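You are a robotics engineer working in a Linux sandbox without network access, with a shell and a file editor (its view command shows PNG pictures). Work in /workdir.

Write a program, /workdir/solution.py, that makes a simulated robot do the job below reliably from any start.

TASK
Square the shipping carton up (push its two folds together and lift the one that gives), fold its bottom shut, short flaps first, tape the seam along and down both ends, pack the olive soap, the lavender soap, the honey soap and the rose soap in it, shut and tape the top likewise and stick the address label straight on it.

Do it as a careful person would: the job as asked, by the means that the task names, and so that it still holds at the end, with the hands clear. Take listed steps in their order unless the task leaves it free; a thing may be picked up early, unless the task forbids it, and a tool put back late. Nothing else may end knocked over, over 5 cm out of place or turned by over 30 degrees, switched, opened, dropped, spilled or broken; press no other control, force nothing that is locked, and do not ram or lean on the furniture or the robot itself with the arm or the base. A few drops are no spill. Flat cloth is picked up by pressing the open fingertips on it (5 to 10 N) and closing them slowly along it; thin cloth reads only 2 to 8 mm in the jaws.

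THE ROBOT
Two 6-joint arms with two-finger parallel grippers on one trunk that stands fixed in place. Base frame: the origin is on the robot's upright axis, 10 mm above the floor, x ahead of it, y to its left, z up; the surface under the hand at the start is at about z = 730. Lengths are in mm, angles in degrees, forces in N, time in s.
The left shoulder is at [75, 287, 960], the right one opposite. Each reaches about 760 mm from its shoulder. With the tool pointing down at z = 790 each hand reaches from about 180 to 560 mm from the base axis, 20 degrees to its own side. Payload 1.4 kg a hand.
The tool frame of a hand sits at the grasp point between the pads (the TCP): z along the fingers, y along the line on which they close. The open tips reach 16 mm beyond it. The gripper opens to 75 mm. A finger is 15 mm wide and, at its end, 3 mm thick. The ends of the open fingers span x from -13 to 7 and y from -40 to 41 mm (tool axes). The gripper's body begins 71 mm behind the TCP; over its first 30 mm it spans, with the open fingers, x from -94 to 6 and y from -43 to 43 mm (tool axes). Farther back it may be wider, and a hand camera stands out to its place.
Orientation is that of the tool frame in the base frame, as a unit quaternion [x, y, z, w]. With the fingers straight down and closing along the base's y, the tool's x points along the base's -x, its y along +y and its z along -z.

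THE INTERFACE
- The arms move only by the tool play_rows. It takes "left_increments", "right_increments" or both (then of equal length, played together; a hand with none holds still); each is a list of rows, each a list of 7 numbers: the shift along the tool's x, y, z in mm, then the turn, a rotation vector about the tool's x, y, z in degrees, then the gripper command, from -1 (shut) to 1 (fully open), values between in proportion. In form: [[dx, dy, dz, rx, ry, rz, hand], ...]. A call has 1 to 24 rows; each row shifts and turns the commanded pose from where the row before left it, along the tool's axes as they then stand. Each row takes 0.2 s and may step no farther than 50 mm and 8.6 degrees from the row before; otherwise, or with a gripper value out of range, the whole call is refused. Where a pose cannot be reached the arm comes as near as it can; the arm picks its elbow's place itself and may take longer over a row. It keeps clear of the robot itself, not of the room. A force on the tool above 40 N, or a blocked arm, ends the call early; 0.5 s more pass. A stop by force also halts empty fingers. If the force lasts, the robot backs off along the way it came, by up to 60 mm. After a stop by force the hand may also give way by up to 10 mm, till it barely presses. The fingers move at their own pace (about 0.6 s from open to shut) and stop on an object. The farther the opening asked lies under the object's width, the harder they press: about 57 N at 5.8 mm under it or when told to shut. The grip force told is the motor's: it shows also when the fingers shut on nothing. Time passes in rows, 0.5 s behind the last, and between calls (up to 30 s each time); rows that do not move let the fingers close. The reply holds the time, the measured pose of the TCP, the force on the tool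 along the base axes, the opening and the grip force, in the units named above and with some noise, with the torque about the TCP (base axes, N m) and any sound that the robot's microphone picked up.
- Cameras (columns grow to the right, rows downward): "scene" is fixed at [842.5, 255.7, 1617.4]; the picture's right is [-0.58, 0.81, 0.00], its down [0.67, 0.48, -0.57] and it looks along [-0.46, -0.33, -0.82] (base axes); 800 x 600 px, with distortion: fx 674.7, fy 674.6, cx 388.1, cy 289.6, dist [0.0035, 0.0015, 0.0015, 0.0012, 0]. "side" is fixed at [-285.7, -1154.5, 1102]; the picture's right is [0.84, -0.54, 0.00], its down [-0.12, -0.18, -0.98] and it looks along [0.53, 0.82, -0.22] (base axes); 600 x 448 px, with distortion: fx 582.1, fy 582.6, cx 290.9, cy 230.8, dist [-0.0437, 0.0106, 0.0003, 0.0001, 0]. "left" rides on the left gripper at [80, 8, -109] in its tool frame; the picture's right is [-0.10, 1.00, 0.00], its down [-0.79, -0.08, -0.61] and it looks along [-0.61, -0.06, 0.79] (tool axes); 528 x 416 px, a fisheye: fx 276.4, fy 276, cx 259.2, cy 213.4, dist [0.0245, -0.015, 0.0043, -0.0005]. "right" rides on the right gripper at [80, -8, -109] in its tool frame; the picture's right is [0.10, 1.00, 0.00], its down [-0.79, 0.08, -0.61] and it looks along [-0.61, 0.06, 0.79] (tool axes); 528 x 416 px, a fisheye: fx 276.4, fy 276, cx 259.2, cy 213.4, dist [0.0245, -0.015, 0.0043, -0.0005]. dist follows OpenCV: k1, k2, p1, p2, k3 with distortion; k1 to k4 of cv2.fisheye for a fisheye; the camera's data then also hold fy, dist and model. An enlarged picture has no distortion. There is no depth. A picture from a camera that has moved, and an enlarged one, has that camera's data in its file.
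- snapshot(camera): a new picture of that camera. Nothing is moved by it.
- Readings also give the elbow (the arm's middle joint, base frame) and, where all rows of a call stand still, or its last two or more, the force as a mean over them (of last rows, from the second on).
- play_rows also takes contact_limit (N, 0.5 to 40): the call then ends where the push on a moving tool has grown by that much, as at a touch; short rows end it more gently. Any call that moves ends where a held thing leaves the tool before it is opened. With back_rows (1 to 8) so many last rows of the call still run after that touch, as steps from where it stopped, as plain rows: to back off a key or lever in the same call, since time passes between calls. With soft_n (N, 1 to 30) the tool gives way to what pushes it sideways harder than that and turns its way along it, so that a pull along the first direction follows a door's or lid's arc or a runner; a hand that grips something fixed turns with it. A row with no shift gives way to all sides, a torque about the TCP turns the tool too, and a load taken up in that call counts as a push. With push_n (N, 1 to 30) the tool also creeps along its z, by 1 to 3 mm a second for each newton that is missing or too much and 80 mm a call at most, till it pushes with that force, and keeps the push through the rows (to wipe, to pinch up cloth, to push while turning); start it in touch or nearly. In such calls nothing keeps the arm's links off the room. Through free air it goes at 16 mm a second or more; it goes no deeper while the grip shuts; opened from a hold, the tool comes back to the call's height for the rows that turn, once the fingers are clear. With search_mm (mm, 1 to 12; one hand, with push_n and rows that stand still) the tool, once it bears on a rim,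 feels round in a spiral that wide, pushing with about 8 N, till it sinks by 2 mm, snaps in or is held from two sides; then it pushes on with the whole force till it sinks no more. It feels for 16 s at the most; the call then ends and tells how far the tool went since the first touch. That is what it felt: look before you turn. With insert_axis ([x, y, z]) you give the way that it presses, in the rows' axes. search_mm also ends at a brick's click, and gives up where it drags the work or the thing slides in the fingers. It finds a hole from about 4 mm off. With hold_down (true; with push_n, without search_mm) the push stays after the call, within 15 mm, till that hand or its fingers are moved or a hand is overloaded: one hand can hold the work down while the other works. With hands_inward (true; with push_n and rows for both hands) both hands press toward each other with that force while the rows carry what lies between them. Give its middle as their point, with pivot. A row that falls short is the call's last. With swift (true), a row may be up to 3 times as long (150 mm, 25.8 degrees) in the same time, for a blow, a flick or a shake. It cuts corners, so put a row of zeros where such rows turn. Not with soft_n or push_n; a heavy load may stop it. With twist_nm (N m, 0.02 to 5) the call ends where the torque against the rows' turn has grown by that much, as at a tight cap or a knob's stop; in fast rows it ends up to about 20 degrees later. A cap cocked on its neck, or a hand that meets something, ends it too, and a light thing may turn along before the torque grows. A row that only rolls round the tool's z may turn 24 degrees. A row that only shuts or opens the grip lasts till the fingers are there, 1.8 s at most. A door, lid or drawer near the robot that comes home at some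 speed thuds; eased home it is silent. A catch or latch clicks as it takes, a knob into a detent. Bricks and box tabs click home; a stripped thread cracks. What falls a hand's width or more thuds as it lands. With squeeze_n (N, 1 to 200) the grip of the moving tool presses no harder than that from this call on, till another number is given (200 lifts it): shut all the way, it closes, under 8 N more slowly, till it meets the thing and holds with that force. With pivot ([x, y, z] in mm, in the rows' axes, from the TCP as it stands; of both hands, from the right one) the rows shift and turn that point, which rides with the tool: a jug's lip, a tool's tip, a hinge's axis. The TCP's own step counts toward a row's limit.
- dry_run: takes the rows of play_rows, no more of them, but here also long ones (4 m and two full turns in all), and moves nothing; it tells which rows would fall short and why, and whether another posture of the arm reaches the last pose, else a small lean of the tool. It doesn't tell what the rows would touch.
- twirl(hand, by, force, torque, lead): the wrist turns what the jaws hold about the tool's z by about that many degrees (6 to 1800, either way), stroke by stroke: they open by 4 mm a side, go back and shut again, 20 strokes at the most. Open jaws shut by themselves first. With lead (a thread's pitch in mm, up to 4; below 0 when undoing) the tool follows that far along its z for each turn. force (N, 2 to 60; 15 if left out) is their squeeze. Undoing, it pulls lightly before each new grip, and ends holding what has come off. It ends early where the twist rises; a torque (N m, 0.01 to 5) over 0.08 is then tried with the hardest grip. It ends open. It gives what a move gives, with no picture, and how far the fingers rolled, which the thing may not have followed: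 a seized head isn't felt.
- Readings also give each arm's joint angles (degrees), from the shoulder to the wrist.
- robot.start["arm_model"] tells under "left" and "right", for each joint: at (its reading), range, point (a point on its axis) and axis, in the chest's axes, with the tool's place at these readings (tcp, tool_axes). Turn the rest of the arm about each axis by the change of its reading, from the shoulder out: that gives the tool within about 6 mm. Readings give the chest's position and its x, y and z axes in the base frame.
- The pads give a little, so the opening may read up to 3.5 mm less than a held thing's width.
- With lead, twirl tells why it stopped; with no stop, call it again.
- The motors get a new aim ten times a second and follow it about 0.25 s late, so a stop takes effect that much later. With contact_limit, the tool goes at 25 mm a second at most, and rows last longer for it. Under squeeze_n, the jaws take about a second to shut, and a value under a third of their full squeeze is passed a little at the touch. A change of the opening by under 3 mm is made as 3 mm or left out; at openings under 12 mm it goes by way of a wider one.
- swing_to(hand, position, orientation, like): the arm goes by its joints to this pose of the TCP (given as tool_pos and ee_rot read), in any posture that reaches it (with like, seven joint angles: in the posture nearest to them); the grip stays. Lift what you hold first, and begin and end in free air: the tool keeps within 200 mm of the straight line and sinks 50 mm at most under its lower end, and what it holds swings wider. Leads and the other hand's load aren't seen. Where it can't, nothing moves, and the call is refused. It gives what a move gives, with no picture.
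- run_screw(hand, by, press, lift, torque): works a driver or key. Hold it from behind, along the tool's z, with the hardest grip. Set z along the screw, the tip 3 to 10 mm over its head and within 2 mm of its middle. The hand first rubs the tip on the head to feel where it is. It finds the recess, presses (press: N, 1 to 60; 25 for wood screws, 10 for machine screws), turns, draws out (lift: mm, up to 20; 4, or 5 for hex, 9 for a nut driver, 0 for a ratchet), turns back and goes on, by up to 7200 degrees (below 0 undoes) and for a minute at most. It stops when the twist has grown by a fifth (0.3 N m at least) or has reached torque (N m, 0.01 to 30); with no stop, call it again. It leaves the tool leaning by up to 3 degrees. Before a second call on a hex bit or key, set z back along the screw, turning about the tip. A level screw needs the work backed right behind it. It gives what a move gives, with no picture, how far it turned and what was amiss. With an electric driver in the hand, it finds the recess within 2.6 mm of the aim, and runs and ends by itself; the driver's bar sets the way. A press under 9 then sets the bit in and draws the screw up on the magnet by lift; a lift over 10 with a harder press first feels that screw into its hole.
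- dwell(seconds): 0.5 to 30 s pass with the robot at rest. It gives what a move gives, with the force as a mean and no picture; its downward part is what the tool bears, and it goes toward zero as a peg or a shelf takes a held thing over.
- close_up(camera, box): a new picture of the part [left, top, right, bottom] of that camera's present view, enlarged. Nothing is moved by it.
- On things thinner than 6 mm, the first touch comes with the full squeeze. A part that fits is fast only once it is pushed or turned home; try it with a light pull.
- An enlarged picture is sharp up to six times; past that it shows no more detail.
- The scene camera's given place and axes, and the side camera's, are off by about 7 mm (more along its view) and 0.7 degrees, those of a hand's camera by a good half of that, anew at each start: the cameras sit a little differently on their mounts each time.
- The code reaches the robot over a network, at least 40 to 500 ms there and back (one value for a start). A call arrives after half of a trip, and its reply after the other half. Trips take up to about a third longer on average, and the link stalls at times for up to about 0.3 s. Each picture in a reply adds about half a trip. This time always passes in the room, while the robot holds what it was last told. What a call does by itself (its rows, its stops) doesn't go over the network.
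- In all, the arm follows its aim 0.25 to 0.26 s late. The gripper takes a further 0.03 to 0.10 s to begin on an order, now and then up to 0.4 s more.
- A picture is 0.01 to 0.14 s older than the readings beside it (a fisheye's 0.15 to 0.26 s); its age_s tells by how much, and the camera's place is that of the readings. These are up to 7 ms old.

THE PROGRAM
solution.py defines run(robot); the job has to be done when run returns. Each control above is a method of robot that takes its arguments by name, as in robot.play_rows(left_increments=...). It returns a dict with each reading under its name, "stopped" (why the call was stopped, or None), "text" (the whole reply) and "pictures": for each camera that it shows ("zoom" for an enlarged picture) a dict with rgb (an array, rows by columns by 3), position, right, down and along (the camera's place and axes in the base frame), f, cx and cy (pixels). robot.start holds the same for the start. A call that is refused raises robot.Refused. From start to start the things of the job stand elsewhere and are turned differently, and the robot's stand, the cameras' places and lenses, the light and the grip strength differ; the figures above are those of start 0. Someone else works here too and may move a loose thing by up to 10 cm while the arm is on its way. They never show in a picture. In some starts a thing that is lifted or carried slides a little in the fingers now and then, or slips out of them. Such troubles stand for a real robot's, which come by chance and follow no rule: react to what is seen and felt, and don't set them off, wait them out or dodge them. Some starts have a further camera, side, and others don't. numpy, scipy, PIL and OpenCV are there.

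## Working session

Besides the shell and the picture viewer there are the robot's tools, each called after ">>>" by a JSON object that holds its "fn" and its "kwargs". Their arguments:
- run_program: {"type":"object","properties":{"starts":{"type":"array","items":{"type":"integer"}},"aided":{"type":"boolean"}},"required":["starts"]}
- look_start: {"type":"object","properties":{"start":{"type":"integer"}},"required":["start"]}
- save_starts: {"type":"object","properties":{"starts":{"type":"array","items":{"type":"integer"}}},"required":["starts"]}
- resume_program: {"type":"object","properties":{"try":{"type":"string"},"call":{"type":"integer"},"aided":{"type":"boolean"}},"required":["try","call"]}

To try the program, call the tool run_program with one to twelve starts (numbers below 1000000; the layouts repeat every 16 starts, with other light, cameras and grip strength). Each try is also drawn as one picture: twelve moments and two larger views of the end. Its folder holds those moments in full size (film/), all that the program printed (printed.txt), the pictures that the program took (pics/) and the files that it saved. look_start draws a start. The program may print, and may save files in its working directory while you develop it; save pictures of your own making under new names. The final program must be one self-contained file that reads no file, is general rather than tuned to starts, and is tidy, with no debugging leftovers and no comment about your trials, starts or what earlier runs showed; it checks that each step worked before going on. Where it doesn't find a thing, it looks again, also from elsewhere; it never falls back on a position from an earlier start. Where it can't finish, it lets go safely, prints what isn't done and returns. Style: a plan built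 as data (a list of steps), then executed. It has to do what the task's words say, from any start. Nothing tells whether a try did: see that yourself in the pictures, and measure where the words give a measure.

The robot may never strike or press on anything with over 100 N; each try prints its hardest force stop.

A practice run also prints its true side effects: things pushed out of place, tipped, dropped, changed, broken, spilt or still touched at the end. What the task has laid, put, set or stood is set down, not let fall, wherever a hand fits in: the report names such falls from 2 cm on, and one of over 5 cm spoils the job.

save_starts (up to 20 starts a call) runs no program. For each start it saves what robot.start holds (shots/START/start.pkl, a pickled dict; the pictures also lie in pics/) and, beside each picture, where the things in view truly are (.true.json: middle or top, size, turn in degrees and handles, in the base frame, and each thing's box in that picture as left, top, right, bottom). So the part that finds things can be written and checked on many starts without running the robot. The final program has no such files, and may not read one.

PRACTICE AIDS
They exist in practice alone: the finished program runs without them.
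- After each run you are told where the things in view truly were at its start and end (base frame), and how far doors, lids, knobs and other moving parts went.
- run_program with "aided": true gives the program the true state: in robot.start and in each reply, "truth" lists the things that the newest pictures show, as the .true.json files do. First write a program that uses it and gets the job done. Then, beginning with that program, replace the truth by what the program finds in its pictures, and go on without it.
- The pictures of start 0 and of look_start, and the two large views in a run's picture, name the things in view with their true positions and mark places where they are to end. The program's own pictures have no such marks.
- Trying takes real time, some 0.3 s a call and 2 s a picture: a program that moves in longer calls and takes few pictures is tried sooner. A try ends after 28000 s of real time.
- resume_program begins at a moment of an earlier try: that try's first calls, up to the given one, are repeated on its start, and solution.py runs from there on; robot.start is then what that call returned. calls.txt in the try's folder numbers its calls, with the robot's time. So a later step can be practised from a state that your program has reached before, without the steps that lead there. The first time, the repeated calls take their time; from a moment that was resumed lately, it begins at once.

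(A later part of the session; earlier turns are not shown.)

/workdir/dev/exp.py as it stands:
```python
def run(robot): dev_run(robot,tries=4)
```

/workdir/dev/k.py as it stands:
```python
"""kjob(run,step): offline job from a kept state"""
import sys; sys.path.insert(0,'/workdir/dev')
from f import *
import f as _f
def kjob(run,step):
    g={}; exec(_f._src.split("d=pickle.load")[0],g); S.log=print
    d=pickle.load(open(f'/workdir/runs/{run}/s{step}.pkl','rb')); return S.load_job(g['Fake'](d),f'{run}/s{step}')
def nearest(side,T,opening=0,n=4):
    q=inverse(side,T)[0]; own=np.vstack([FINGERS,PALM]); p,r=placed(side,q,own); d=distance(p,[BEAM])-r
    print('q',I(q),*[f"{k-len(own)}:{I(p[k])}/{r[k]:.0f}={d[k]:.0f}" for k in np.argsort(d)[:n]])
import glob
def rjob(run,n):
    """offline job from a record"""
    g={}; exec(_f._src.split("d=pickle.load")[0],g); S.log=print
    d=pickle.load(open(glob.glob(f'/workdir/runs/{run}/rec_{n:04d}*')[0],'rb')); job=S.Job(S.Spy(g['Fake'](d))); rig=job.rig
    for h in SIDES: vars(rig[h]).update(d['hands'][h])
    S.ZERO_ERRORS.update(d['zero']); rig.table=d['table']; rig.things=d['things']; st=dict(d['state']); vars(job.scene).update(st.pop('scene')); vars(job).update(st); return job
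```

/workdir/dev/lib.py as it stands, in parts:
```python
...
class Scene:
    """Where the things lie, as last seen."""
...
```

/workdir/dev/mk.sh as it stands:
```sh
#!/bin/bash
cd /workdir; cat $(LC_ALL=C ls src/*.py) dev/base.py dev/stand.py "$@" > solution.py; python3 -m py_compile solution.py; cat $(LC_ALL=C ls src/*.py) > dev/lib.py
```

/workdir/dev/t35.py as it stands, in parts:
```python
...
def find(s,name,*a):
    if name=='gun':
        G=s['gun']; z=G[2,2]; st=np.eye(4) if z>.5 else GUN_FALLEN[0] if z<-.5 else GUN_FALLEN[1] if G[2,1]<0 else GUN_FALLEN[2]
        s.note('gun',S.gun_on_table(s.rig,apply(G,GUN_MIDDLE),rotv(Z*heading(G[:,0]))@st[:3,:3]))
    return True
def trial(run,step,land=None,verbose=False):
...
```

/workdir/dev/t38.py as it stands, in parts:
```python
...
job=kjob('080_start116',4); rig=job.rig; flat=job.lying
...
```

```bash
cd /workdir; cat src/g_gun.py; cat dev/t35.py
```

```text
# ---------------------------------------------------------------- handling the tape gun

ROLLER, GUN_MIDDLE = vec(220, -33, 29), vec(100, 10, 27)  # in the gun's frame
GUN_BALLS = np.array([(x, 0, 29, 20) for x in (-60, -25, 10, 45)] + [(195, -15, 29, 32)]
                     + [(115 + 30 * cs(a), 25 + 30 * sn(a), 29, 36) for a in range(0, 360, 60)])
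GUN_PARTS = [*GUN_RED, *GUN_ROLL, *drum(ROLLER[:2], 12, 3, 55), block(HERE, (40, -20, 0), (150, 40, 3)),
             block(HERE, (150, -35, 0), (205, 0, 3))]
GUN_PLATE = np.array([(40, -18, 0), (226, -38, 0), (146, 40, 0), (40, 40, 0)], float)
GUN_WEB = block(pose((160, 55, 0), rotv(Z * -56)), (0, -1, 5), (104, 1, 53))
GUN_LOOKS = [(red_look, GUN_RED + drum((115, 25), 36, 4, 8)), (orange_look, GUN_ROLL + [GUN_WEB])]
GUN_STANCES = [HERE, shift(0, 0, 21) @ turn(Y, -4) @ turn(X, 180) @ shift(0, 0, -29),  # on its plate, its hub or either edge
               shift(0, 0, 37) @ turn(Y, -21) @ turn(X, -90), shift(0, 0, 20) @ turn(Y, -6.6) @ turn(X, 90)]
GUN_CORNERS = np.vstack([corners(solid) for solid in GUN_PARTS])
HUB = np.array([(115, 25, 54) + 36.5 * level(a) for a in range(0, 360, 10)])
GUN_GRASP = pose((32, 0, 25), rotv(Y * -20) @ axes(-Z, -Y))
TIPPED = [rotv(X * -90), rotv(Y * 15) @ rotv(X * -90), rotv(X * -35), rotv(X * 35)]  # it then sinks onto its edge, or its plate


def gun_grasps():
    """The poses in which a hand fits round the gun's handle, roller or roll, and how much each is disliked."""
    holds = [((x, 0, 29), across, (32 - x) / 20) for x in (-50, -30, -12, 14, 32) for across in (Y, Z)]
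    holds += [(ROLLER, Z, 6)] + [(ROLLER + up * Z, level(a), 8 + abs(a - 35) / 10) for up in (-12, 12) for a in range(-10, 111, 15)]
    holds += [((115, 25, 29) + 38 * level(a), Z, 4) for a in range(0, 360, 45)]
    grasps = np.array([touching(at, rotv(across * angle) @ axes(np.cross(across, X + Z), way * across), (0, 0, 2))
                       for at, across, _ in holds for way in (-1, 1) for angle in range(0, 360, 9)])
    own = opened(FINGERS, 75, PALM)
    fits = (distance(carried(grasps, own[:, :3]), GUN_PARTS) - own[:, 3]).min(1) > 7
    return grasps[fits], np.repeat([dislike for *_, dislike in holds], 80)[fits]


SLIDING_GRASPS, SLIDING_DISLIKES = gun_grasps()


def pick_marks(rig, guns):
    """How easily the right hand comes down on the gun's handle, in each of some places."""
    low = guns @ GUN_GRASP
    return Room(rig.table, rig.solids("gun")).ease("right", np.stack([shift(0, 0, 60) @ low, low], 1), 60)


def hold_gun(hand, held):
    hand.take("gun", held, 4.2, GUN_MIDDLE, GUN_BALLS)


def gun_seat(view, tool):
    """The gun's pose in the tool's axes, by its red hub, or None where that does not show."""
    def seat(values):
        return inv(GUN_GRASP) @ turn(Y, values[1], GUN_GRASP[:3, 3]) @ turn(Z, values[2], GUN_GRASP[:3, 3]) @ shift(values[0])

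    layer = evidence(view, lambda *tint: 2 * np.maximum(red_look(*tint), 0) - 1)
    values, shown, amiss = fit([view], [[layer]], lambda v: [[apply(tool @ seat(v), HUB)]], (0, 0, 0), (4, 4, 3), 25)
    log_held(JOB[0], view, values, shown, amiss)
    return seat(values) if shown > 0.35 and amiss < 0.2 else None


def see_held_gun(job):
    """See how the gun sits in the fingers."""
    hand = job.rig["right"]
    view = job.look("right")
    seat = gun_seat(view, view.place @ inv(hand.mount @ hand.mount_error))
    check(17 < hand.width < 27 and seat is not None, "the tape gun is not in the fingers")
    hold_gun(hand, seat)


def fallen_gun(scene, views, middle):
    """The pose of the gun near a point, however it lies, and the shares of its outline that speak for and against it."""
    layers = [scene.layers("gun", views, look, middle) for look, _ in GUN_LOOKS]
    layers[0] = [np.maximum(layer, evidence(view, red_look)) for view, layer in zip(views, layers[0])]  # nothing else is so red
    windows = [(Window(view, layer, middle, 300), np.array([corners(solid) for solid in solids]))
               for own, (_, solids) in zip(layers, GUN_LOOKS) for view, layer in zip(views, own)]

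    def inside(gun):
        return np.concatenate([[0]] + [window.cover(apply(gun, parts), [apply(gun, GUN_PLATE)]) for window, parts in windows])

    def likeness(gun):
        return inside(gun).sum()

    guns = []
    for stance in GUN_STANCES:
        stance = pose(-apply(stance, GUN_MIDDLE) * (1, 1, 0)) @ stance
        shapes = [([np.maximum(layer, -0.2) for layer in own], moved(solids, stance)) for own, (_, solids) in zip(layers, GUN_LOOKS)]
        starts = [search(views, shapes, (30, 50), scene.rig.table, np.add.outer(middle[:2], (-200, 200)), yaws)
                  for yaws in np.arange(0, 360, 10).reshape(12, -1)]
        for start in sorted(starts, key=lambda T: -likeness(T @ stance))[:3]:
            guns.append(slid(start, climb(lambda v: likeness(slid(start, v) @ stance), (0, 0, 0), (10, 10, 8), 5)) @ stance)
    gun = max(guns, key=likeness)
    return gun, np.maximum(inside(gun), 0).mean(), np.mean(inside(gun) < -0.5)


def see_gun(job):
    """Find the gun. After a mishap it may have fallen, and lie anywhere and in any way."""
    scene = job.scene
    if not job.attempt and not job.gun_amiss:
        job.see("gun", ["right"])
        return scene["gun"]
    job.gun_amiss = True
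    for _ in range(4):
        middle, points, views = apply(scene["gun"], GUN_MIDDLE), apply(scene["gun"], GUN_BALLS[:, :3]), []
        for _ in range(2):
            views.append(job.watch(SIDES, points, 68, 350, views))
        gun, shown, amiss = fallen_gun(scene, views, middle)
        log_fit(scene, "gun", views, scene["gun"], gun, shown, amiss)
        if shown < 0.15 or amiss > shown / 2:
            views += job.overview()
            red = [np.maximum(layer, 0) for layer in scene.layers("gun", views, red_look)]
            gun = search(views, [(red, GUN_RED)], (35, 51), job.rig.table, ((100, 1000), (-950, 400)))
        scene.note("gun", gun)
        if shown > 0.25 and amiss < shown / 4 and np.linalg.norm(apply(gun, GUN_MIDDLE) - middle) < 90:
            return gun
    raise Trouble("the tape gun is not to be made out")


def gun_room(job, guns):
    """How far the gun keeps off other things in each of some poses, and how far its heavy part lies inside the table's edges."""
    balls = carried(guns, GUN_BALLS[:, :3])
    return (distance(balls, job.rig.solids("gun")) - GUN_BALLS[:, 3]).min(1), job.scene.inland(balls[:, 2:]).min(1)


def gun_on_table(rig, middle, R):
    gun = touching(middle, R, GUN_MIDDLE)
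    return shift(0, 0, rig.table - apply(gun, GUN_CORNERS)[:, 2].min()) @ gun


def gun_stages(job, start, goal):
    """Poses into which the gun might be slid, turned or tipped, and how much is left to do from each to a goal."""
    middle, aim = apply(start, GUN_MIDDLE), apply(goal, GUN_MIDDLE)
    yaw, wanted = heading(start[:, 0]), heading(goal[:, 0])
    spots = [*np.linspace(middle, aim, 3), *(middle + far * level(way) for far in (80, 170) for way in range(0, 360, 45))]
    attitudes = [rotv(Z * -yaw) @ start[:3, :3]] + (TIPPED if start[2, 2] < 0.5 else [])
    stages = np.array([gun_on_table(job.rig, spot, rotv(Z * (yaw + by)) @ attitude) for spot, by, attitude
                       in product(spots, (0, wanted - yaw, -120, -90, -60, -30, 30, 60, 90, 120), attitudes)][1:])
    middles = stages @ pose(GUN_MIDDLE)
    clear, inland = gun_room(job, stages)
    return stages, (np.linalg.norm(middles[:, :2, 3] - aim[:2], axis=1) / 12 + np.abs(wrap(yaws_of(stages) - wanted)) / 6
                    + 30 * np.arccos(np.clip(stages[:, 2, 2], -1, 1)) + np.maximum(from_base("right", middles) - 430, 0) / 12
                    + wanting(clear, 10, 80) + wanting(inland, -20, 60))


def skids(start, places):
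    """How far the gun's heavy part goes sideways on the way to each of some places. Led by the roller, it only trails."""
    heel = vec(80, 10, 29)
    along = (places + start)[:, :3, :3] @ (ROLLER - heel)
    return np.abs(np.cross(along, carried(places, [heel])[:, 0] - apply(start, heel))[:, 2]) / (np.linalg.norm(along, axis=1) + 1)


def gun_way(job, goals, dislike):
    """The hand, its path and the gun's new pose, to bring the gun to the best of some goals or nearer to it; else None."""
    rig, start = job.rig, job.scene["gun"]
    room, choices = Room(rig.table, rig.solids("gun")), []
    stages, rest = gun_stages(job, start, goals[dislike.argmin()])
    low = start @ SLIDING_GRASPS
    downs = np.stack([shift(0, 0, 60) @ low, low], 1)
    for places, dislikes in ((goals, dislike - dislike.min()), (stages, rest - rest.min())):
        places, dislikes = places[dislikes < 100], dislikes[dislikes < 100]
        tipping = np.abs(places[:, 2, :3] - start[2, :3]).max(1) > 0.05  # only the handle gives hold enough for that
        foremost = np.where(tipping, 50, np.where((skids(start, places) > 12) & (abs(start[2, 2]) > 0.5), 200, 300))
        for side in SIDES:
            first = room.ease(side, downs, 75) - 99 * (np.abs(low[:, 2, 1]) > 0.1)
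            liked = first - SLIDING_DISLIKES - 8 * low[:, 2, 2]
            for k in np.flatnonzero(first > 3)[::1 + (first > 3).sum() // 60]:
                last = room.ease(side, (places @ SLIDING_GRASPS[k])[:, None], 75) - 99 * (SLIDING_GRASPS[k, 0, 3] > foremost)
                choices += [(dislikes[j] - liked[k] + max(0, first[k] - last[j]), side, k, places[j]) for j in np.flatnonzero(last > 3)]
        for _, side, k, place in sorted(choices, key=lambda choice: choice[0])[:400]:
            middles = [blend(start @ pose(GUN_MIDDLE), place @ pose(GUN_MIDDLE), s) for s in np.linspace(0, 1, 7)]
            guns = np.array([gun_on_table(rig, T[:3, 3], T[:3, :3]) for T in middles])
            path = np.array([downs[k, 0], *guns @ SLIDING_GRASPS[k], place @ SLIDING_GRASPS[k] @ shift(0, 0, -80)])
            if all(gaps.min() > min(gaps[0] - 4, gaps[-1] - 4, 8) for gaps in gun_room(job, guns)) and room.ease(side, [path], 75)[0] > 1:
                log('  slide', side[0], I(apply(place, GUN_MIDDLE)), I(logr(place[:3, :3])), 'at', I(SLIDING_GRASPS[k][:3, 3]), 'tilt', round(math.degrees(math.acos(-low[k, 2, 2]))))
                return side, path, place
    return None


def slide_gun(job, goals, dislike):
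    rig, way = job.rig, gun_way(job, goals, dislike)
    if not way:
        job.gun_amiss = True
        return job.rake("gun", [GUN_MIDDLE, (10, 0, 29), (-45, 0, 29), ROLLER])
    side, path, place = way
    job.approach({side: path}, 75)
    if not job.gun_amiss and (inv(job.scene["gun"]) @ path[1])[0, 3] < 100:  # from farther forward its handle does not show
        job.confirm(side, "gun")
    rig.move({side: path[1]}, speed=60)
    rig.grip({side: 0})
    DEV(job, 'slide', [side], path[1][:3, 3], 420)
    check(rig[side].width > 15, "the tape gun is not in the fingers")
    rig.move({side: path[2:-1]}, speed=80, spin=30)
    DEV(job, 'slid', [side], path[-2][:3, 3], 420)
    job.scene.note("gun", place)
    rig.grip({side: 75})
    rig.move({side: path[-1]}, speed=80)


def docks(job):
    """Places round the gun's own from which the right hand can take it as the taping needs, and how much each is disliked."""
    moves = np.array(list(product(range(-120, 121, 30), range(-90, 91, 30), range(-20, 81, 10))))
    places = np.array([slid(job.sites["gun"], move) for move in moves])
    clear, inland = gun_room(job, places)
    return places, (np.abs(moves) @ (0.03, 0.03, 0.05) + 3 * wanting(pick_marks(job.rig, places), 10, 22)
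                    + wanting(clear, 15, 90) + wanting(inland, 0, 40))


def take_gun(job):
    """Take the gun as the taping needs it; where it does not lie so that the wrist can, turn it first."""
    rig, hand, scene = job.rig, job.rig["right"], job.scene
    if hand.holds == "gun":
        return
    for least in (8, *[3] * 8):
        job.sites.setdefault("gun", see_gun(job))
        if scene["gun"][2, 2] > 0.9 and pick_marks(rig, scene["gun"][None])[0] > least:
            break
        slide_gun(job, *docks(job))
    else:
        raise Trouble("the tape gun does not come within reach")
    job.hover("right", "gun", GUN_GRASP, 60)
    rig.move({"right": scene["gun"] @ GUN_GRASP}, speed=80)
    rig.grip({"right": 0})
    check(17 < hand.width < 27, "the tape gun is not in the fingers")
    job.sites.setdefault("dock", scene["gun"])
    scene.forget("gun")
    hold_gun(hand, inv(GUN_GRASP))
    rig.move({"right": shift(0, 0, 70) @ hand.goal}, speed=80)
    see_held_gun(job)
    job.gun_amiss = False


def put_gun_down(job):
    rig, hand, place = job.rig, job.rig["right"], job.sites["dock"]
    rig.travel("right", shift(0, 0, 70) @ place @ inv(hand.held))
    see_held_gun(job)
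    low = place @ inv(hand.held)
    rig.move({"right": shift(0, 0, 15) @ low}, speed=80)
    rig.move({"right": low}, speed=30)
    hand.release()
    rig.move({"right": low})
    rig.grip({"right": 60})
    rig.move({"right": shift(0, 0, 60) @ low})
    job.scene.note("gun", place)
    job.scene.find("gun", [job.look("right")], place)


def secure_gun(job):
    """Pick the gun up and lay it aside, if it has fallen."""
    if job.gun_amiss:
        take_gun(job)
        put_gun_down(job)


def return_gun(job):
    """Leave the gun as it was found."""
    moves, middle = np.array(list(product((0, -15, 15), (0, -15, 15), (0, -7, 7)))), pose(GUN_MIDDLE)
    home = job.sites["gun"] @ middle
    for allowed in (20, 24, 28, 32, 36, 40):
        if np.all(apart(see_gun(job) @ middle, home) < vec(1, 0.5) * allowed):
            return
        slide_gun(job, np.array([slid(home, move) for move in moves]) @ inv(middle), np.abs(moves) @ (0.3, 0.3, 0.6))
    raise Trouble("the tape gun does not lie as it did")
from k import *
import time
def find(s,name,*a):
    if name=='gun':
        G=s['gun']; z=G[2,2]; st=np.eye(4) if z>.5 else GUN_FALLEN[0] if z<-.5 else GUN_FALLEN[1] if G[2,1]<0 else GUN_FALLEN[2]
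        s.note('gun',S.gun_on_table(s.rig,apply(G,GUN_MIDDLE),rotv(Z*heading(G[:,0]))@st[:3,:3]))
    return True
def trial(run,step,land=None,verbose=False):
    job=kjob(run,step); S.Scene.find=find; out=[]; S.log=lambda *a:out.append(' '.join(map(str,a)).strip()); job.sites['gun']=job.scene['gun']; t=time.process_time()
    if land:
        x,y,yaw,k=land; job.attempt=1; G=S.gun_on_table(job.rig,vec(x,y,0),rotv(Z*yaw)@([np.eye(4)]+GUN_FALLEN)[k][:3,:3]); job.scene.note('gun',G)
        c,i=S.gun_room(job,G[None])
        if not verbose and (c[0]<0 or i[0]<0): return
    try: S.take_gun(job); r='ok'; S.put_gun_down(job); n=len(out); S.return_gun(job)
    except S.Trouble as e: r=str(e); n=len(out)
    print(run[4:],land,'d',round(np.hypot(land[0]-60,land[1]+300)) if land else '',r,n,len(out)-n,f'{time.process_time()-t:.0f}s',*(['|'.join(out)] if verbose or r!='ok' else []),flush=True); return r
if __name__=='__main__':
  if sys.argv[1]=='real':
    trial('078_start110',11,None,True); trial('078_start96',11,None,True)
    for run,l in (('073_start86',(745,-430,117,2)),('073_start89',(795,-322,-174,0)),('078_start99',(695,-590,131,2)),('073_start95',(227,-715,82,1))): trial(run,11,l,True)
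  else:
    rng=np.random.default_rng(int(sys.argv[1])); n=0
    while n<int(sys.argv[2]):
        n+=trial('078_start'+str(rng.choice([96,97,98,99,101,102,103,104,106,109,111])),11,(int(rng.uniform(250,780)),int(rng.uniform(-720,0)),int(rng.uniform(-180,180)),int(rng.integers(4)))) is not None
```

```bash
cd /workdir/dev; sed -i 's/^import time/import time; GUN_FALLEN=GUN_STANCES[1:]/' t35.py; cat k.py | head -40; cat > t44.py <<'E'
from t35 import *
trial('080_start126',11,None,True); trial('078_start110',11,None,True); trial('080_start114',11,(703,-592,27,1),True)
E
timeout 500 python3 t44.py 2>&1 | tail -12 | cut -c1-900
```

```text
"""kjob(run,step): offline job from a kept state"""
import sys; sys.path.insert(0,'/workdir/dev')
from f import *
import f as _f
def kjob(run,step):
    g={}; exec(_f._src.split("d=pickle.load")[0],g); S.log=print
    d=pickle.load(open(f'/workdir/runs/{run}/s{step}.pkl','rb')); return S.load_job(g['Fake'](d),f'{run}/s{step}')
def nearest(side,T,opening=0,n=4):
    q=inverse(side,T)[0]; own=np.vstack([FINGERS,PALM]); p,r=placed(side,q,own); d=distance(p,[BEAM])-r
    print('q',I(q),*[f"{k-len(own)}:{I(p[k])}/{r[k]:.0f}={d[k]:.0f}" for k in np.argsort(d)[:n]])
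import glob
def rjob(run,n):
    """offline job from a record"""
    g={}; exec(_f._src.split("d=pickle.load")[0],g); S.log=print
    d=pickle.load(open(glob.glob(f'/workdir/runs/{run}/rec_{n:04d}*')[0],'rb')); job=S.Job(S.Spy(g['Fake'](d))); rig=job.rig
    for h in SIDES: vars(rig[h]).update(d['hands'][h])
    S.ZERO_ERRORS.update(d['zero']); rig.table=d['table']; rig.things=d['things']; st=dict(d['state']); vars(job.scene).update(st.pop('scene')); vars(job).update(st); return job
  File "/workdir/solution.py", line 1424, in watch
    sights = [self.sight(side, np.array(points), steep, far, earlier, vec(*toward)) for side in sides]
              ~~~~~~~~~~^^^^^^^^^^^^^^^^^^^^^^^^^^^^^^^^^^^^^^^^^^^^^^^^^^^^^^^^^^^
  File "/workdir/solution.py", line 1417, in sight
    dislike += 1000 * (clearance < 12) + sum(15 * step(np.linalg.norm(eyes - view.place[:3, 3], axis=1), 250, 50)
                                         ~~~^^^^^^^^^^^^^^^^^^^^^^^^^^^^^^^^^^^^^^^^^^^^^^^^^^^^^^^^^^^^^^^^^^^^^
                                             for view in earlier)
                                             ^^^^^^^^^^^^^^^^^^^^
  File "/workdir/solution.py", line 1417, in <genexpr>
    dislike += 1000 * (clearance < 12) + sum(15 * step(np.linalg.norm(eyes - view.place[:3, 3], axis=1), 250, 50)
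                                                                             ^^^^^^^^^^
AttributeError: 'NoneType' object has no attribute 'place'
```

```bash
cd /workdir/dev; cat fake.py | sed -n 5,80p | cut -c1-200; cat fake_more.py | cut -c1-200
```

```text
    class Refused(Exception): pass
    def __init__(s,d):
        s.T={h:d['hands'][h]['aim'].copy() for h in S.SIDES}; s.w={h:d['hands'][h]['width'] for h in S.SIDES}; s.t=0; s.start=s.r()
    def r(s):
        o=dict(stopped=None,text='time_s',pictures={},time_s=s.t)
        for h in S.SIDES:
            o.update({h+'_joint angles':S.joints_told(h,S.inverse(h,s.T[h])[0]),h+'_tool_pos':s.T[h][:3,3].copy(),h+'_wrist_force':[0,0,0],h+'_moment':[0,0,0],h+'_gripper_width':s.w[h]})
        return o
    def play_rows(s,**k):
        for h in S.SIDES:
            for r in k.get(h+'_increments',[]):
                assert np.linalg.norm(r[:3])<=50 and np.linalg.norm(r[3:6])<=8.6
                s.T[h]=s.T[h]@S.pose(r[:3],S.rotv(r[3:6])); s.w[h]=round((r[6]+1)*37.5,1); n=len(k[h+'_increments'])
        s.t+=.2*n+.8; return s.r()
    def dwell(s,seconds): s.t+=seconds+.3; return s.r()
real=S.check
S.check=lambda f,m:real(f or not m.startswith(('no ','there is no','the right hand cannot')),m)
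S.Job.look=lambda *a,**k:None; S.Scene.find=lambda *a:True; S.Scene.layers=lambda *a:None; S.fit_tube=lambda v,l,a,b:(a,b,1,0); S.fit_box=lambda v,l,b,r,a,s,w:(b,a,s,1,0)
S.log_carton=S.see_held_gun=S.log_roller=lambda *a:None; S.taped_share=lambda *a:1; S.Rig.feel_table=lambda *a:0
exec(open('/workdir/dev/fake_more.py').read())
out=[]; S.log=lambda *a:out.append(' '.join(map(str,a)).strip()) if str(a[0]).strip().startswith(tuple(os.environ.get('SHOW','site').split(','))) else None
d=pickle.load(open(f'/workdir/dev/scenes/{sys.argv[1]}.pkl','rb')); f=Fake(d); job=S.Job(S.Spy(f)); rig=job.rig; rig.table=d['table']; S.ZERO_ERRORS.update(d['zero'])
for h in S.SIDES: rig[h].mount=d['hands'][h]['mount']
for n,P in d['places'].items(): job.scene.note(n,P,S.WALLS if n=='walls' else None)
job.scene.corner=d['places']['walls']; job.note_tube(job.scene['carton'],2); t0=time.time()
for k,(what,do,*args) in list(enumerate(S.PLAN))[1:int(sys.argv[2]) if sys.argv[2:] else 99]:
    try: do(job,*args)
    except S.Trouble as e:
        import traceback; job.F={f.f_code.co_name:dict(f.f_locals) for f,_ in traceback.walk_tb(e.__traceback__)}; out.append(f'FAIL #{k} {what}: {e} @'+'>'.join(x.name for x in traceback.extract_tb(e
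print(f'L{sys.argv[1]} robot {f.t:.0f}s cpu {time.time()-t0:.0f}s','|'.join(out).replace(' the carton ',' ').replace('site ','').replace('dislike ',''))
def _seat(job,side,seat):
    job.watch([S.OTHER[side]],S.apply(job.rig[side].pose@seat,S.corners(S.SHEET)+(20,0,-30)),54,280); return S.HERE
S.label_slip=_seat
S.see_label=lambda job:job.watch(S.SIDES,S.apply(job.label,S.corners(S.SHEET)),70,280)
_pin=S.pin_label
def pin(*a):
    try: return _pin(*a)
    except S.Trouble as e: S.log('site NOPIN',e); raise
S.pin_label=pin
S.colour_inside=lambda *a:9999
```

```bash
cd /workdir/dev; python3 - <<'E'
s=open('t35.py').read()
s=s.replace("S.Scene.find=find;","S.Scene.find=find; S.see_gun=lambda job:(find(job.scene,'gun'),job.scene['gun'])[1];")
open('t35.py','w').write(s)
E
timeout 500 python3 t44.py 2>&1 | tail -12 | cut -c1-900
```

```text
start126 None d  ok 1 1 1s slide r 269,-514,777 0,0,20 at 220,-33,43 tilt 15|slide r 268,-515,777 0,0,-20 at 220,-33,43 tilt 15
start110 None d  ok 1 1 1s slide r 601,-365,765 0,0,54 at 12,0,30 tilt 54|slide r 759,-379,765 0,0,24 at 12,0,30 tilt 54
start114 (703, -592, 27, 1) d 706 ok 4 1 5s rake r 570,-649,766 0 55 tilt 36|slide r 555,-472,822 -89,14,9 at 31,0,28 tilt 49|slide r 555,-472,806 -35,1,-3 at 31,-2,29 tilt 57|slide r 539,-493,775 0,0,37 at 31,0,31 tilt 27|slide r 616,-505,775 0,0,17 at 31,0,31 tilt 36
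```

```bash
cd /workdir; dev/mk.sh dev/exp.py; cp -r src old/src_085
```

```text
(no output)
```

>>> {"fn": "run_program", "kwargs": {"starts": [128,129,130,131,132,133,134,135,136,137,141,142], "aided": true}}

```text
start 128: the program ran to its end; ended at 522 s after 303 calls; force stops 0; side effects: none; picture: runs/085_start128/film.png
truly, at the start (base frame, mm): shipping carton middle [339.0, -184.0, 741.0], turned -44.0 degrees; olive soap middle [295.0, 46.0, 755.0], turned -157.0 degrees; shipping carton inside top [312.0, -213.0, 817.0], turned -44.0 degrees; lavender soap middle [471.0, 208.0, 755.0], turned -164.0 degrees; honey soap middle [444.0, 40.0, 755.0], turned -55.0 degrees; rose soap middle [320.0, 248.0, 755.0], turned 90.0 degrees; address label middle [560.0, 27.0, 814.0], turned -119.0 degrees; shipping carton left wall middle [314.0, -160.0, 747.0], turned to 2.0 degrees (shut 90.0, open 0.0); shipping carton left top flap middle [369.0, -102.0, 747.0], turned to 0.0 degrees (shut 90.0, open 0.0); shipping carton left bottom flap middle [258.0, -217.0, 747.0], turned to 0.0 degrees (shut 90.0, open 0.0); shipping carton front top flap middle [397.0, -124.0, 741.0], turned to 0.0 degrees (shut 90.0, open 0.0); shipping carton front bottom flap middle [281.0, -245.0, 741.0], turned to 0.0 degrees (shut 90.0, open 0.0); shipping carton back wall middle [447.0, -289.0, 750.0], turned to 178.0 degrees (shut 90.0, open 0.0); shipping carton back top flap middle [505.0, -228.0, 750.0], turned to 0.0 degrees (shut 90.0, open 0.0); shipping carton back bottom flap middle [389.0, -349.0, 750.0], turned to 0.0 degrees (shut 90.0, open 0.0); label feeder middle [593.0, 9.0, 776.0], turned -119.0 degrees
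truly, at the end (base frame, mm): shipping carton middle [368.0, 37.0, 741.0], turned -69.0 degrees; olive soap middle [239.0, 134.0, 755.0], turned -158.0 degrees; shipping carton inside top [331.0, 23.0, 817.0], turned -69.0 degrees; lavender soap middle [470.0, 213.0, 755.0], turned -170.0 degrees; honey soap middle [602.0, 233.0, 755.0], turned -70.0 degrees; rose soap middle [320.0, 248.0, 755.0], turned 90.0 degrees; address label middle [560.0, 27.0, 814.0], turned -119.0 degrees; shipping carton back bottom flap middle [324.0, -83.0, 859.0], turned to 0.0 degrees (shut 90.0, open 0.0); shipping carton right bottom flap middle [350.0, -141.0, 799.0], turned to -0.0 degrees (shut 90.0, open 0.0); shipping carton left wall middle [346.0, 96.0, 801.0], turned to 50.0 degrees (shut 90.0, open 0.0); shipping carton left top flap middle [421.0, 124.0, 801.0], turned to 0.8 degrees (shut 90.0, open 0.0); shipping carton back wall middle [402.0, -53.0, 859.0], turned to 130.0 degrees (shut 90.0, open 0.0); shipping carton right wall middle [425.0, -113.0, 799.0], turned to 50.0 degrees (shut 90.0, open 0.0); shipping carton left bottom flap middle [271.0, 67.0, 801.0], turned to 1.5 degrees (shut 90.0, open 0.0); red tape gun middle [347.0, -546.0, 768.0], turned 7.0 degrees; shipping carton back top flap middle [481.0, -24.0, 859.0], turned to 0.0 degrees (shut 90.0, open 0.0)
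truly, parts that move: shipping carton left wall turns from 90 (shut) to 0 (open) degrees: 2 at the start, 2 to 133.6 on the way, 50 at the end; shipping carton left top flap turns from 90 (shut) to 0 (open) degrees: 0 at the start, -0.7 to 2.8 on the way, 0.8 at the end; shipping carton left bottom flap turns from 90 (shut) to 0 (open) degrees: 0 at the start, 0 to 1.6 on the way, 1.5 at the end; shipping carton front top flap turns from 90 (shut) to 0 (open) degrees: 0 at the start, 0 to 3.3 on the way, 0.5 at the end; shipping carton front bottom flap turns from 90 (shut) to 0 (open) degrees: 0 at the start, 0 to 0.3 on the way, 0.3 at the end; shipping carton back wall turns from 90 (shut) to 0 (open) degrees: 178 at the start, 46.4 to 178 on the way, 130 at the end; shipping carton back top flap turns from 90 (shut) to 0 (open) degrees: 0 at the start, 0 to 0 on the way, 0 at the end; shipping carton back bottom flap turns from 90 (shut) to 0 (open) degrees: 0 at the start, 0 to 0 on the way, 0 at the end
Could not stand the carton bottom up: the carton does not follow the hands
Could not stand the carton bottom up: the carton is not to be made out
Could not stand the carton bottom up: no clear way leads the right hand to the carton's end
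Could not stand the carton bottom up: the carton is not to be made out

start 129: the program ran to its end; ended at 1690 s after 969 calls; force stops 0; side effects: none; picture: runs/085_start129/film.png
truly, at the start (base frame, mm): shipping carton middle [369.0, -261.0, 732.0], turned -77.0 degrees; olive soap middle [380.0, -52.0, 747.0], turned -85.0 degrees; shipping carton inside top [331.0, -270.0, 809.0], turned -77.0 degrees; lavender soap middle [382.0, 39.0, 747.0], turned -7.0 degrees; honey soap middle [490.0, -16.0, 747.0], turned -8.0 degrees; rose soap middle [453.0, 138.0, 747.0], turned -119.0 degrees; address label middle [627.0, -72.0, 805.0], turned -121.0 degrees; shipping carton left wall middle [361.0, -227.0, 739.0], turned to 2.0 degrees (shut 90.0, open 0.0); shipping carton left bottom flap middle [283.0, -245.0, 739.0], turned to 0.0 degrees (shut 90.0, open 0.0); shipping carton front bottom flap middle [288.0, -280.0, 732.0], turned to 0.0 degrees (shut 90.0, open 0.0); shipping carton left top flap middle [439.0, -208.0, 739.0], turned to 0.0 degrees (shut 90.0, open 0.0); shipping carton front top flap middle [451.0, -242.0, 732.0], turned to 0.0 degrees (shut 90.0, open 0.0); shipping carton back wall middle [404.0, -407.0, 741.0], turned to 178.0 degrees (shut 90.0, open 0.0); shipping carton back bottom flap middle [322.0, -426.0, 741.0], turned to 0.0 degrees (shut 90.0, open 0.0); shipping carton back top flap middle [485.0, -387.0, 741.0], turned to 0.0 degrees (shut 90.0, open 0.0); shipping carton right wall middle [412.0, -441.0, 735.0], turned to 2.0 degrees (shut 90.0, open 0.0)
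truly, at the end (base frame, mm): shipping carton middle [484.0, -179.0, 778.0], turned -55.0 degrees; olive soap middle [469.0, -258.0, 754.0], turned -54.0 degrees; shipping carton inside top [421.0, -224.0, 738.0], turned -55.0 degrees; lavender soap middle [399.0, -178.0, 754.0], turned 124.0 degrees; honey soap middle [461.0, -267.0, 787.0], turned -56.0 degrees; rose soap middle [401.0, -174.0, 787.0], turned -52.0 degrees; address label middle [439.0, -183.0, 825.0], turned -145.0 degrees; shipping carton back top flap middle [393.0, -251.0, 823.0], turned to 90.2 degrees (shut 90.0, open 0.0); shipping carton back wall middle [362.0, -273.0, 778.0], turned to 92.6 degrees (shut 90.0, open 0.0); shipping carton left top flap middle [382.0, -165.0, 820.0], turned to 89.9 degrees (shut 90.0, open 0.0); shipping carton right top flap middle [464.0, -288.0, 820.0], turned to 89.9 degrees (shut 90.0, open 0.0); shipping carton front top flap middle [452.0, -201.0, 823.0], turned to 90.3 degrees (shut 90.0, open 0.0); shipping carton left wall middle [358.0, -135.0, 778.0], turned to 87.4 degrees (shut 90.0, open 0.0); shipping carton right wall middle [487.0, -318.0, 778.0], turned to 87.4 degrees (shut 90.0, open 0.0); shipping carton back bottom flap middle [393.0, -251.0, 732.0], turned to 90.0 degrees (shut 90.0, open 0.0); shipping carton left bottom flap middle [382.0, -165.0, 736.0], turned to 89.7 degrees (shut 90.0, open 0.0)
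truly, parts that move: shipping carton left wall turns from 90 (shut) to 0 (open) degrees: 2 at the start, 2 to 134.6 on the way, 87.4 at the end; shipping carton left bottom flap turns from 90 (shut) to 0 (open) degrees: 0 at the start, 0 to 113.1 on the way, 89.7 at the end; shipping carton front bottom flap turns from 90 (shut) to 0 (open) degrees: 0 at the start, -1.9 to 90.3 on the way, 90 at the end; shipping carton left top flap turns from 90 (shut) to 0 (open) degrees: 0 at the start, 0 to 101 on the way, 89.9 at the end; shipping carton front top flap turns from 90 (shut) to 0 (open) degrees: 0 at the start, -1.5 to 90.3 on the way, 90.3 at the end; shipping carton back wall turns from 90 (shut) to 0 (open) degrees: 178 at the start, 45.4 to 178 on the way, 92.6 at the end; shipping carton back bottom flap turns from 90 (shut) to 0 (open) degrees: 0 at the start, -3.9 to 90.3 on the way, 90 at the end; shipping carton back top flap turns from 90 (shut) to 0 (open) degrees: 0 at the start, -2.4 to 90.3 on the way, 90.2 at the end
Could not move the soaps out of the way: stopped in row 14 (left hand): the held thing left the tool; the commanded pose is now the measured one
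Could not fold the first short bottom flap: a short flap has not taken its fold
Could not tape the bottom: stopped in row 6 (right hand): the held thing left the tool; the commanded pose is now the measured one
Could not tape the bottom: stopped in row 5 (right hand): the held thing left the tool; the commanded pose is now the measured one
Could not tape the bottom: the tape gun is not to be made out
Could not pack soap 4 of 4: stopped in row 2 (left hand): the held thing left the tool; the commanded pose is now the measured one

start 130: the program ran to its end; ended at 1202 s after 674 calls; force stops 0; side effects: none; picture: runs/085_start130/film.png
truly, at the start (base frame, mm): shipping carton middle [495.0, -113.0, 737.0], turned -82.0 degrees; olive soap middle [378.0, 62.0, 751.0], turned 11.0 degrees; shipping carton inside top [456.0, -119.0, 813.0], turned -82.0 degrees; lavender soap middle [336.0, 229.0, 751.0], turned -124.0 degrees; honey soap middle [502.0, 80.0, 751.0], turned 4.0 degrees; rose soap middle [489.0, 169.0, 751.0], turned 10.0 degrees; address label middle [604.0, 130.0, 810.0], turned -82.0 degrees; shipping carton left bottom flap middle [411.0, -90.0, 743.0], turned to 0.0 degrees (shut 90.0, open 0.0); shipping carton front bottom flap middle [412.0, -125.0, 737.0], turned to 0.0 degrees (shut 90.0, open 0.0); shipping carton left wall middle [490.0, -78.0, 743.0], turned to 2.0 degrees (shut 90.0, open 0.0); shipping carton back bottom flap middle [434.0, -274.0, 746.0], turned to 0.0 degrees (shut 90.0, open 0.0); shipping carton left top flap middle [569.0, -67.0, 743.0], turned to 0.0 degrees (shut 90.0, open 0.0); shipping carton front top flap middle [578.0, -101.0, 737.0], turned to 0.0 degrees (shut 90.0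, open 0.0); shipping carton right bottom flap middle [443.0, -308.0, 739.0], turned to -0.0 degrees (shut 90.0, open 0.0); shipping carton back wall middle [517.0, -261.0, 746.0], turned to 178.0 degrees (shut 90.0, open 0.0); label feeder middle [641.0, 136.0, 772.0], turned -82.0 degrees
truly, at the end (base frame, mm): shipping carton middle [539.0, -101.0, 782.0], turned -50.0 degrees; olive soap middle [527.0, -185.0, 759.0], turned 131.0 degrees; shipping carton inside top [479.0, -149.0, 743.0], turned -50.0 degrees; lavender soap middle [451.0, -107.0, 759.0], turned -48.0 degrees; honey soap middle [527.0, -189.0, 792.0], turned 128.0 degrees; rose soap middle [456.0, -106.0, 792.0], turned 131.0 degrees; address label middle [433.0, -156.0, 830.0], turned -140.0 degrees; shipping carton back top flap middle [454.0, -179.0, 828.0], turned to 90.2 degrees (shut 90.0, open 0.0); shipping carton back wall middle [425.0, -204.0, 782.0], turned to 92.6 degrees (shut 90.0, open 0.0); shipping carton right top flap middle [527.0, -210.0, 824.0], turned to 89.9 degrees (shut 90.0, open 0.0); shipping carton left top flap middle [436.0, -94.0, 824.0], turned to 89.9 degrees (shut 90.0, open 0.0); shipping carton front top flap middle [509.0, -125.0, 828.0], turned to 90.2 degrees (shut 90.0, open 0.0); shipping carton back bottom flap middle [454.0, -179.0, 737.0], turned to 90.0 degrees (shut 90.0, open 0.0); shipping carton left wall middle [410.0, -66.0, 782.0], turned to 87.4 degrees (shut 90.0, open 0.0); shipping carton right wall middle [553.0, -238.0, 782.0], turned to 87.4 degrees (shut 90.0, open 0.0); shipping carton right bottom flap middle [527.0, -210.0, 740.0], turned to 89.7 degrees (shut 90.0, open 0.0)
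truly, parts that move: shipping carton left bottom flap turns from 90 (shut) to 0 (open) degrees: 0 at the start, 0 to 123.2 on the way, 89.7 at the end; shipping carton front bottom flap turns from 90 (shut) to 0 (open) degrees: 0 at the start, -1.8 to 90.3 on the way, 90 at the end; shipping carton left wall turns from 90 (shut) to 0 (open) degrees: 2 at the start, 2 to 135 on the way, 87.4 at the end; shipping carton back bottom flap turns from 90 (shut) to 0 (open) degrees: 0 at the start, -3.7 to 90.3 on the way, 90 at the end; shipping carton left top flap turns from 90 (shut) to 0 (open) degrees: 0 at the start, 0 to 101 on the way, 89.9 at the end; shipping carton front top flap turns from 90 (shut) to 0 (open) degrees: 0 at the start, -1.4 to 90.3 on the way, 90.2 at the end; shipping carton right bottom flap turns from 90 (shut) to 0 (open) degrees: -0 at the start, -0 to 128.6 on the way, 89.7 at the end; shipping carton back wall turns from 90 (shut) to 0 (open) degrees: 178 at the start, 45 to 178 on the way, 92.6 at the end

start 131: the program ran to its end; ended at 529 s after 322 calls; force stops 0; side effects: none; picture: runs/085_start131/film.png
truly, at the start (base frame, mm): olive soap middle [543.0, 121.0, 762.0], turned 179.0 degrees; shipping carton inside top [476.0, -257.0, 824.0], turned -105.0 degrees; lavender soap middle [307.0, -134.0, 762.0], turned -113.0 degrees; honey soap middle [420.0, -49.0, 762.0], turned 175.0 degrees; rose soap middle [399.0, 103.0, 762.0], turned 24.0 degrees; address label middle [560.0, -14.0, 821.0], turned -110.0 degrees; shipping carton left bottom flap middle [446.0, -213.0, 754.0], turned to 0.0 degrees (shut 90.0, open 0.0); shipping carton front bottom flap middle [434.0, -245.0, 748.0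], turned to 0.0 degrees (shut 90.0, open 0.0); shipping carton left wall middle [524.0, -233.0, 754.0], turned to 2.0 degrees (shut 90.0, open 0.0); shipping carton back bottom flap middle [395.0, -390.0, 757.0], turned to 0.0 degrees (shut 90.0, open 0.0); shipping carton right bottom flap middle [389.0, -425.0, 750.0], turned to -0.0 degrees (shut 90.0, open 0.0); shipping carton back wall middle [476.0, -412.0, 757.0], turned to 178.0 degrees (shut 90.0, open 0.0); shipping carton left top flap middle [601.0, -254.0, 754.0], turned to 0.0 degrees (shut 90.0, open 0.0); shipping carton front top flap middle [595.0, -289.0, 748.0], turned to 0.0 degrees (shut 90.0, open 0.0); shipping carton right wall middle [466.0, -446.0, 750.0], turned to 2.0 degrees (shut 90.0, open 0.0); label feeder middle [595.0, -27.0, 783.0], turned -110.0 degrees
truly, at the end (base frame, mm): shipping carton middle [402.0, -56.0, 748.0], turned -81.0 degrees; olive soap middle [543.0, 121.0, 762.0], turned 179.0 degrees; shipping carton inside top [363.0, -63.0, 824.0], turned -81.0 degrees; lavender soap middle [302.0, 88.0, 762.0], turned -91.0 degrees; honey soap middle [322.0, 192.0, 762.0], turned 91.0 degrees; rose soap middle [422.0, 148.0, 762.0], turned -89.0 degrees; address label middle [560.0, -14.0, 821.0], turned -110.0 degrees; shipping carton back bottom flap middle [334.0, -162.0, 869.0], turned to 0.0 degrees (shut 90.0, open 0.0); shipping carton right bottom flap middle [348.0, -225.0, 807.0], turned to -0.0 degrees (shut 90.0, open 0.0); shipping carton back wall middle [417.0, -148.0, 869.0], turned to 128.5 degrees (shut 90.0, open 0.0); shipping carton right wall middle [427.0, -212.0, 807.0], turned to 51.5 degrees (shut 90.0, open 0.0); shipping carton back top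 flap middle [500.0, -135.0, 869.0], turned to 0.0 degrees (shut 90.0, open 0.0); shipping carton right top flap middle [506.0, -199.0, 807.0], turned to -0.0 degrees (shut 90.0, open 0.0); shipping carton front bottom flap middle [319.0, -70.0, 748.0], turned to 0.5 degrees (shut 90.0, open 0.0); shipping carton left bottom flap middle [313.0, -5.0, 809.0], turned to 0.5 degrees (shut 90.0, open 0.0); shipping carton left wall middle [391.0, 8.0, 810.0], turned to 51.5 degrees (shut 90.0, open 0.0)
truly, parts that move: shipping carton left bottom flap turns from 90 (shut) to 0 (open) degrees: 0 at the start, 0 to 0.5 on the way, 0.5 at the end; shipping carton front bottom flap turns from 90 (shut) to 0 (open) degrees: 0 at the start, 0 to 0.5 on the way, 0.5 at the end; shipping carton left wall turns from 90 (shut) to 0 (open) degrees: 2 at the start, 2 to 135 on the way, 51.5 at the end; shipping carton back bottom flap turns from 90 (shut) to 0 (open) degrees: 0 at the start, 0 to 0 on the way, 0 at the end; shipping carton right bottom flap turns from 90 (shut) to 0 (open) degrees: -0 at the start, -0 to -0 on the way, -0 at the end; shipping carton back wall turns from 90 (shut) to 0 (open) degrees: 178 at the start, 45 to 178 on the way, 128.5 at the end; shipping carton left top flap turns from 90 (shut) to 0 (open) degrees: 0 at the start, 0 to 3.7 on the way, 0.1 at the end; shipping carton front top flap turns from 90 (shut) to 0 (open) degrees: 0 at the start, 0 to 2.2 on the way, 0.8 at the end
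Could not move the soaps out of the way: the rose is no longer under the hand
Could not move the soaps out of the way: the rose is no longer under the hand
Could not stand the carton bottom up: the flap is not in the fingers
Could not stand the carton bottom up: no clear way leads the left hand to the carton's end
Could not stand the carton bottom up: no clear way leads the left hand to the carton's end
Could not stand the carton bottom up: no clear way leads the left hand to the carton's end

start 132: the program ran to its end; ended at 478 s after 290 calls; force stops 0; side effects: none; picture: runs/085_start132/film.png
truly, at the start (base frame, mm): shipping carton middle [359.0, -79.0, 737.0], turned -89.0 degrees; olive soap middle [266.0, 109.0, 752.0], turned 4.0 degrees; shipping carton inside top [320.0, -80.0, 814.0], turned -89.0 degrees; lavender soap middle [244.0, 250.0, 752.0], turned -32.0 degrees; honey soap middle [393.0, 88.0, 752.0], turned 168.0 degrees; rose soap middle [474.0, 269.0, 752.0], turned 86.0 degrees; address label middle [498.0, 149.0, 810.0], turned -89.0 degrees; shipping carton left bottom flap middle [279.0, -45.0, 744.0], turned to 0.0 degrees (shut 90.0, open 0.0); shipping carton front bottom flap middle [276.0, -80.0, 737.0], turned to 0.0 degrees (shut 90.0, open 0.0); shipping carton left wall middle [359.0, -44.0, 744.0], turned to 2.0 degrees (shut 90.0, open 0.0); shipping carton left top flap middle [439.0, -42.0, 744.0], turned to 0.0 degrees (shut 90.0, open 0.0); shipping carton front top flap middle [443.0, -77.0, 737.0], turned to 0.0 degrees (shut 90.0, open 0.0); shipping carton back bottom flap middle [279.0, -230.0, 746.0], turned to 0.0 degrees (shut 90.0, open 0.0); shipping carton back wall middle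 [362.0, -229.0, 746.0], turned to 178.0 degrees (shut 90.0, open 0.0); label feeder middle [536.0, 150.0, 773.0], turned -89.0 degrees; shipping carton right bottom flap middle [283.0, -265.0, 740.0], turned to -0.0 degrees (shut 90.0, open 0.0)
truly, at the end (base frame, mm): shipping carton middle [350.0, 85.0, 737.0], turned -61.0 degrees; olive soap middle [209.0, 164.0, 752.0], turned 29.0 degrees; shipping carton inside top [315.0, 66.0, 814.0], turned -61.0 degrees; lavender soap middle [244.0, 250.0, 752.0], turned -32.0 degrees; honey soap middle [365.0, 322.0, 752.0], turned 133.0 degrees; rose soap middle [474.0, 269.0, 752.0], turned 86.0 degrees; address label middle [498.0, 149.0, 810.0], turned -89.0 degrees; shipping carton left top flap middle [389.0, 180.0, 799.0], turned to 0.3 degrees (shut 90.0, open 0.0); shipping carton left wall middle [319.0, 142.0, 799.0], turned to 51.8 degrees (shut 90.0, open 0.0); shipping carton back bottom flap middle [321.0, -36.0, 859.0], turned to 0.0 degrees (shut 90.0, open 0.0); shipping carton right bottom flap middle [355.0, -92.0, 797.0], turned to -0.0 degrees (shut 90.0, open 0.0); shipping carton left bottom flap middle [249.0, 103.0, 799.0], turned to 1.1 degrees (shut 90.0, open 0.0); red tape gun middle [421.0, -469.0, 764.0], turned 11.0 degrees; shipping carton back wall middle [394.0, 4.0, 859.0], turned to 128.2 degrees (shut 90.0, open 0.0); shipping carton right wall middle [425.0, -54.0, 797.0], turned to 51.8 degrees (shut 90.0, open 0.0); shipping carton back top flap middle [468.0, 44.0, 858.0], turned to 1.6 degrees (shut 90.0, open 0.0)
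truly, parts that move: shipping carton left bottom flap turns from 90 (shut) to 0 (open) degrees: 0 at the start, 0 to 1.1 on the way, 1.1 at the end; shipping carton front bottom flap turns from 90 (shut) to 0 (open) degrees: 0 at the start, 0 to 0.6 on the way, 0.6 at the end; shipping carton left wall turns from 90 (shut) to 0 (open) degrees: 2 at the start, 2 to 135 on the way, 51.8 at the end; shipping carton left top flap turns from 90 (shut) to 0 (open) degrees: 0 at the start, -0.6 to 2.7 on the way, 0.3 at the end; shipping carton front top flap turns from 90 (shut) to 0 (open) degrees: 0 at the start, 0 to 2.8 on the way, 0.5 at the end; shipping carton back bottom flap turns from 90 (shut) to 0 (open) degrees: 0 at the start, 0 to 0 on the way, 0 at the end; shipping carton back wall turns from 90 (shut) to 0 (open) degrees: 178 at the start, 45 to 178 on the way, 128.2 at the end; shipping carton right bottom flap turns from 90 (shut) to 0 (open) degrees: -0 at the start, -0 to -0 on the way, -0 at the end
Could not stand the carton bottom up: the carton is not to be made out
Could not stand the carton bottom up: the carton does not follow the hands
Could not stand the carton bottom up: the carton does not follow the hands
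Could not stand the carton bottom up: no clear way leads the left hand to the carton's end

start 133: the program ran to its end; ended at 346 s after 177 calls; force stops 0; side effects: none; picture: runs/085_start133/film.png
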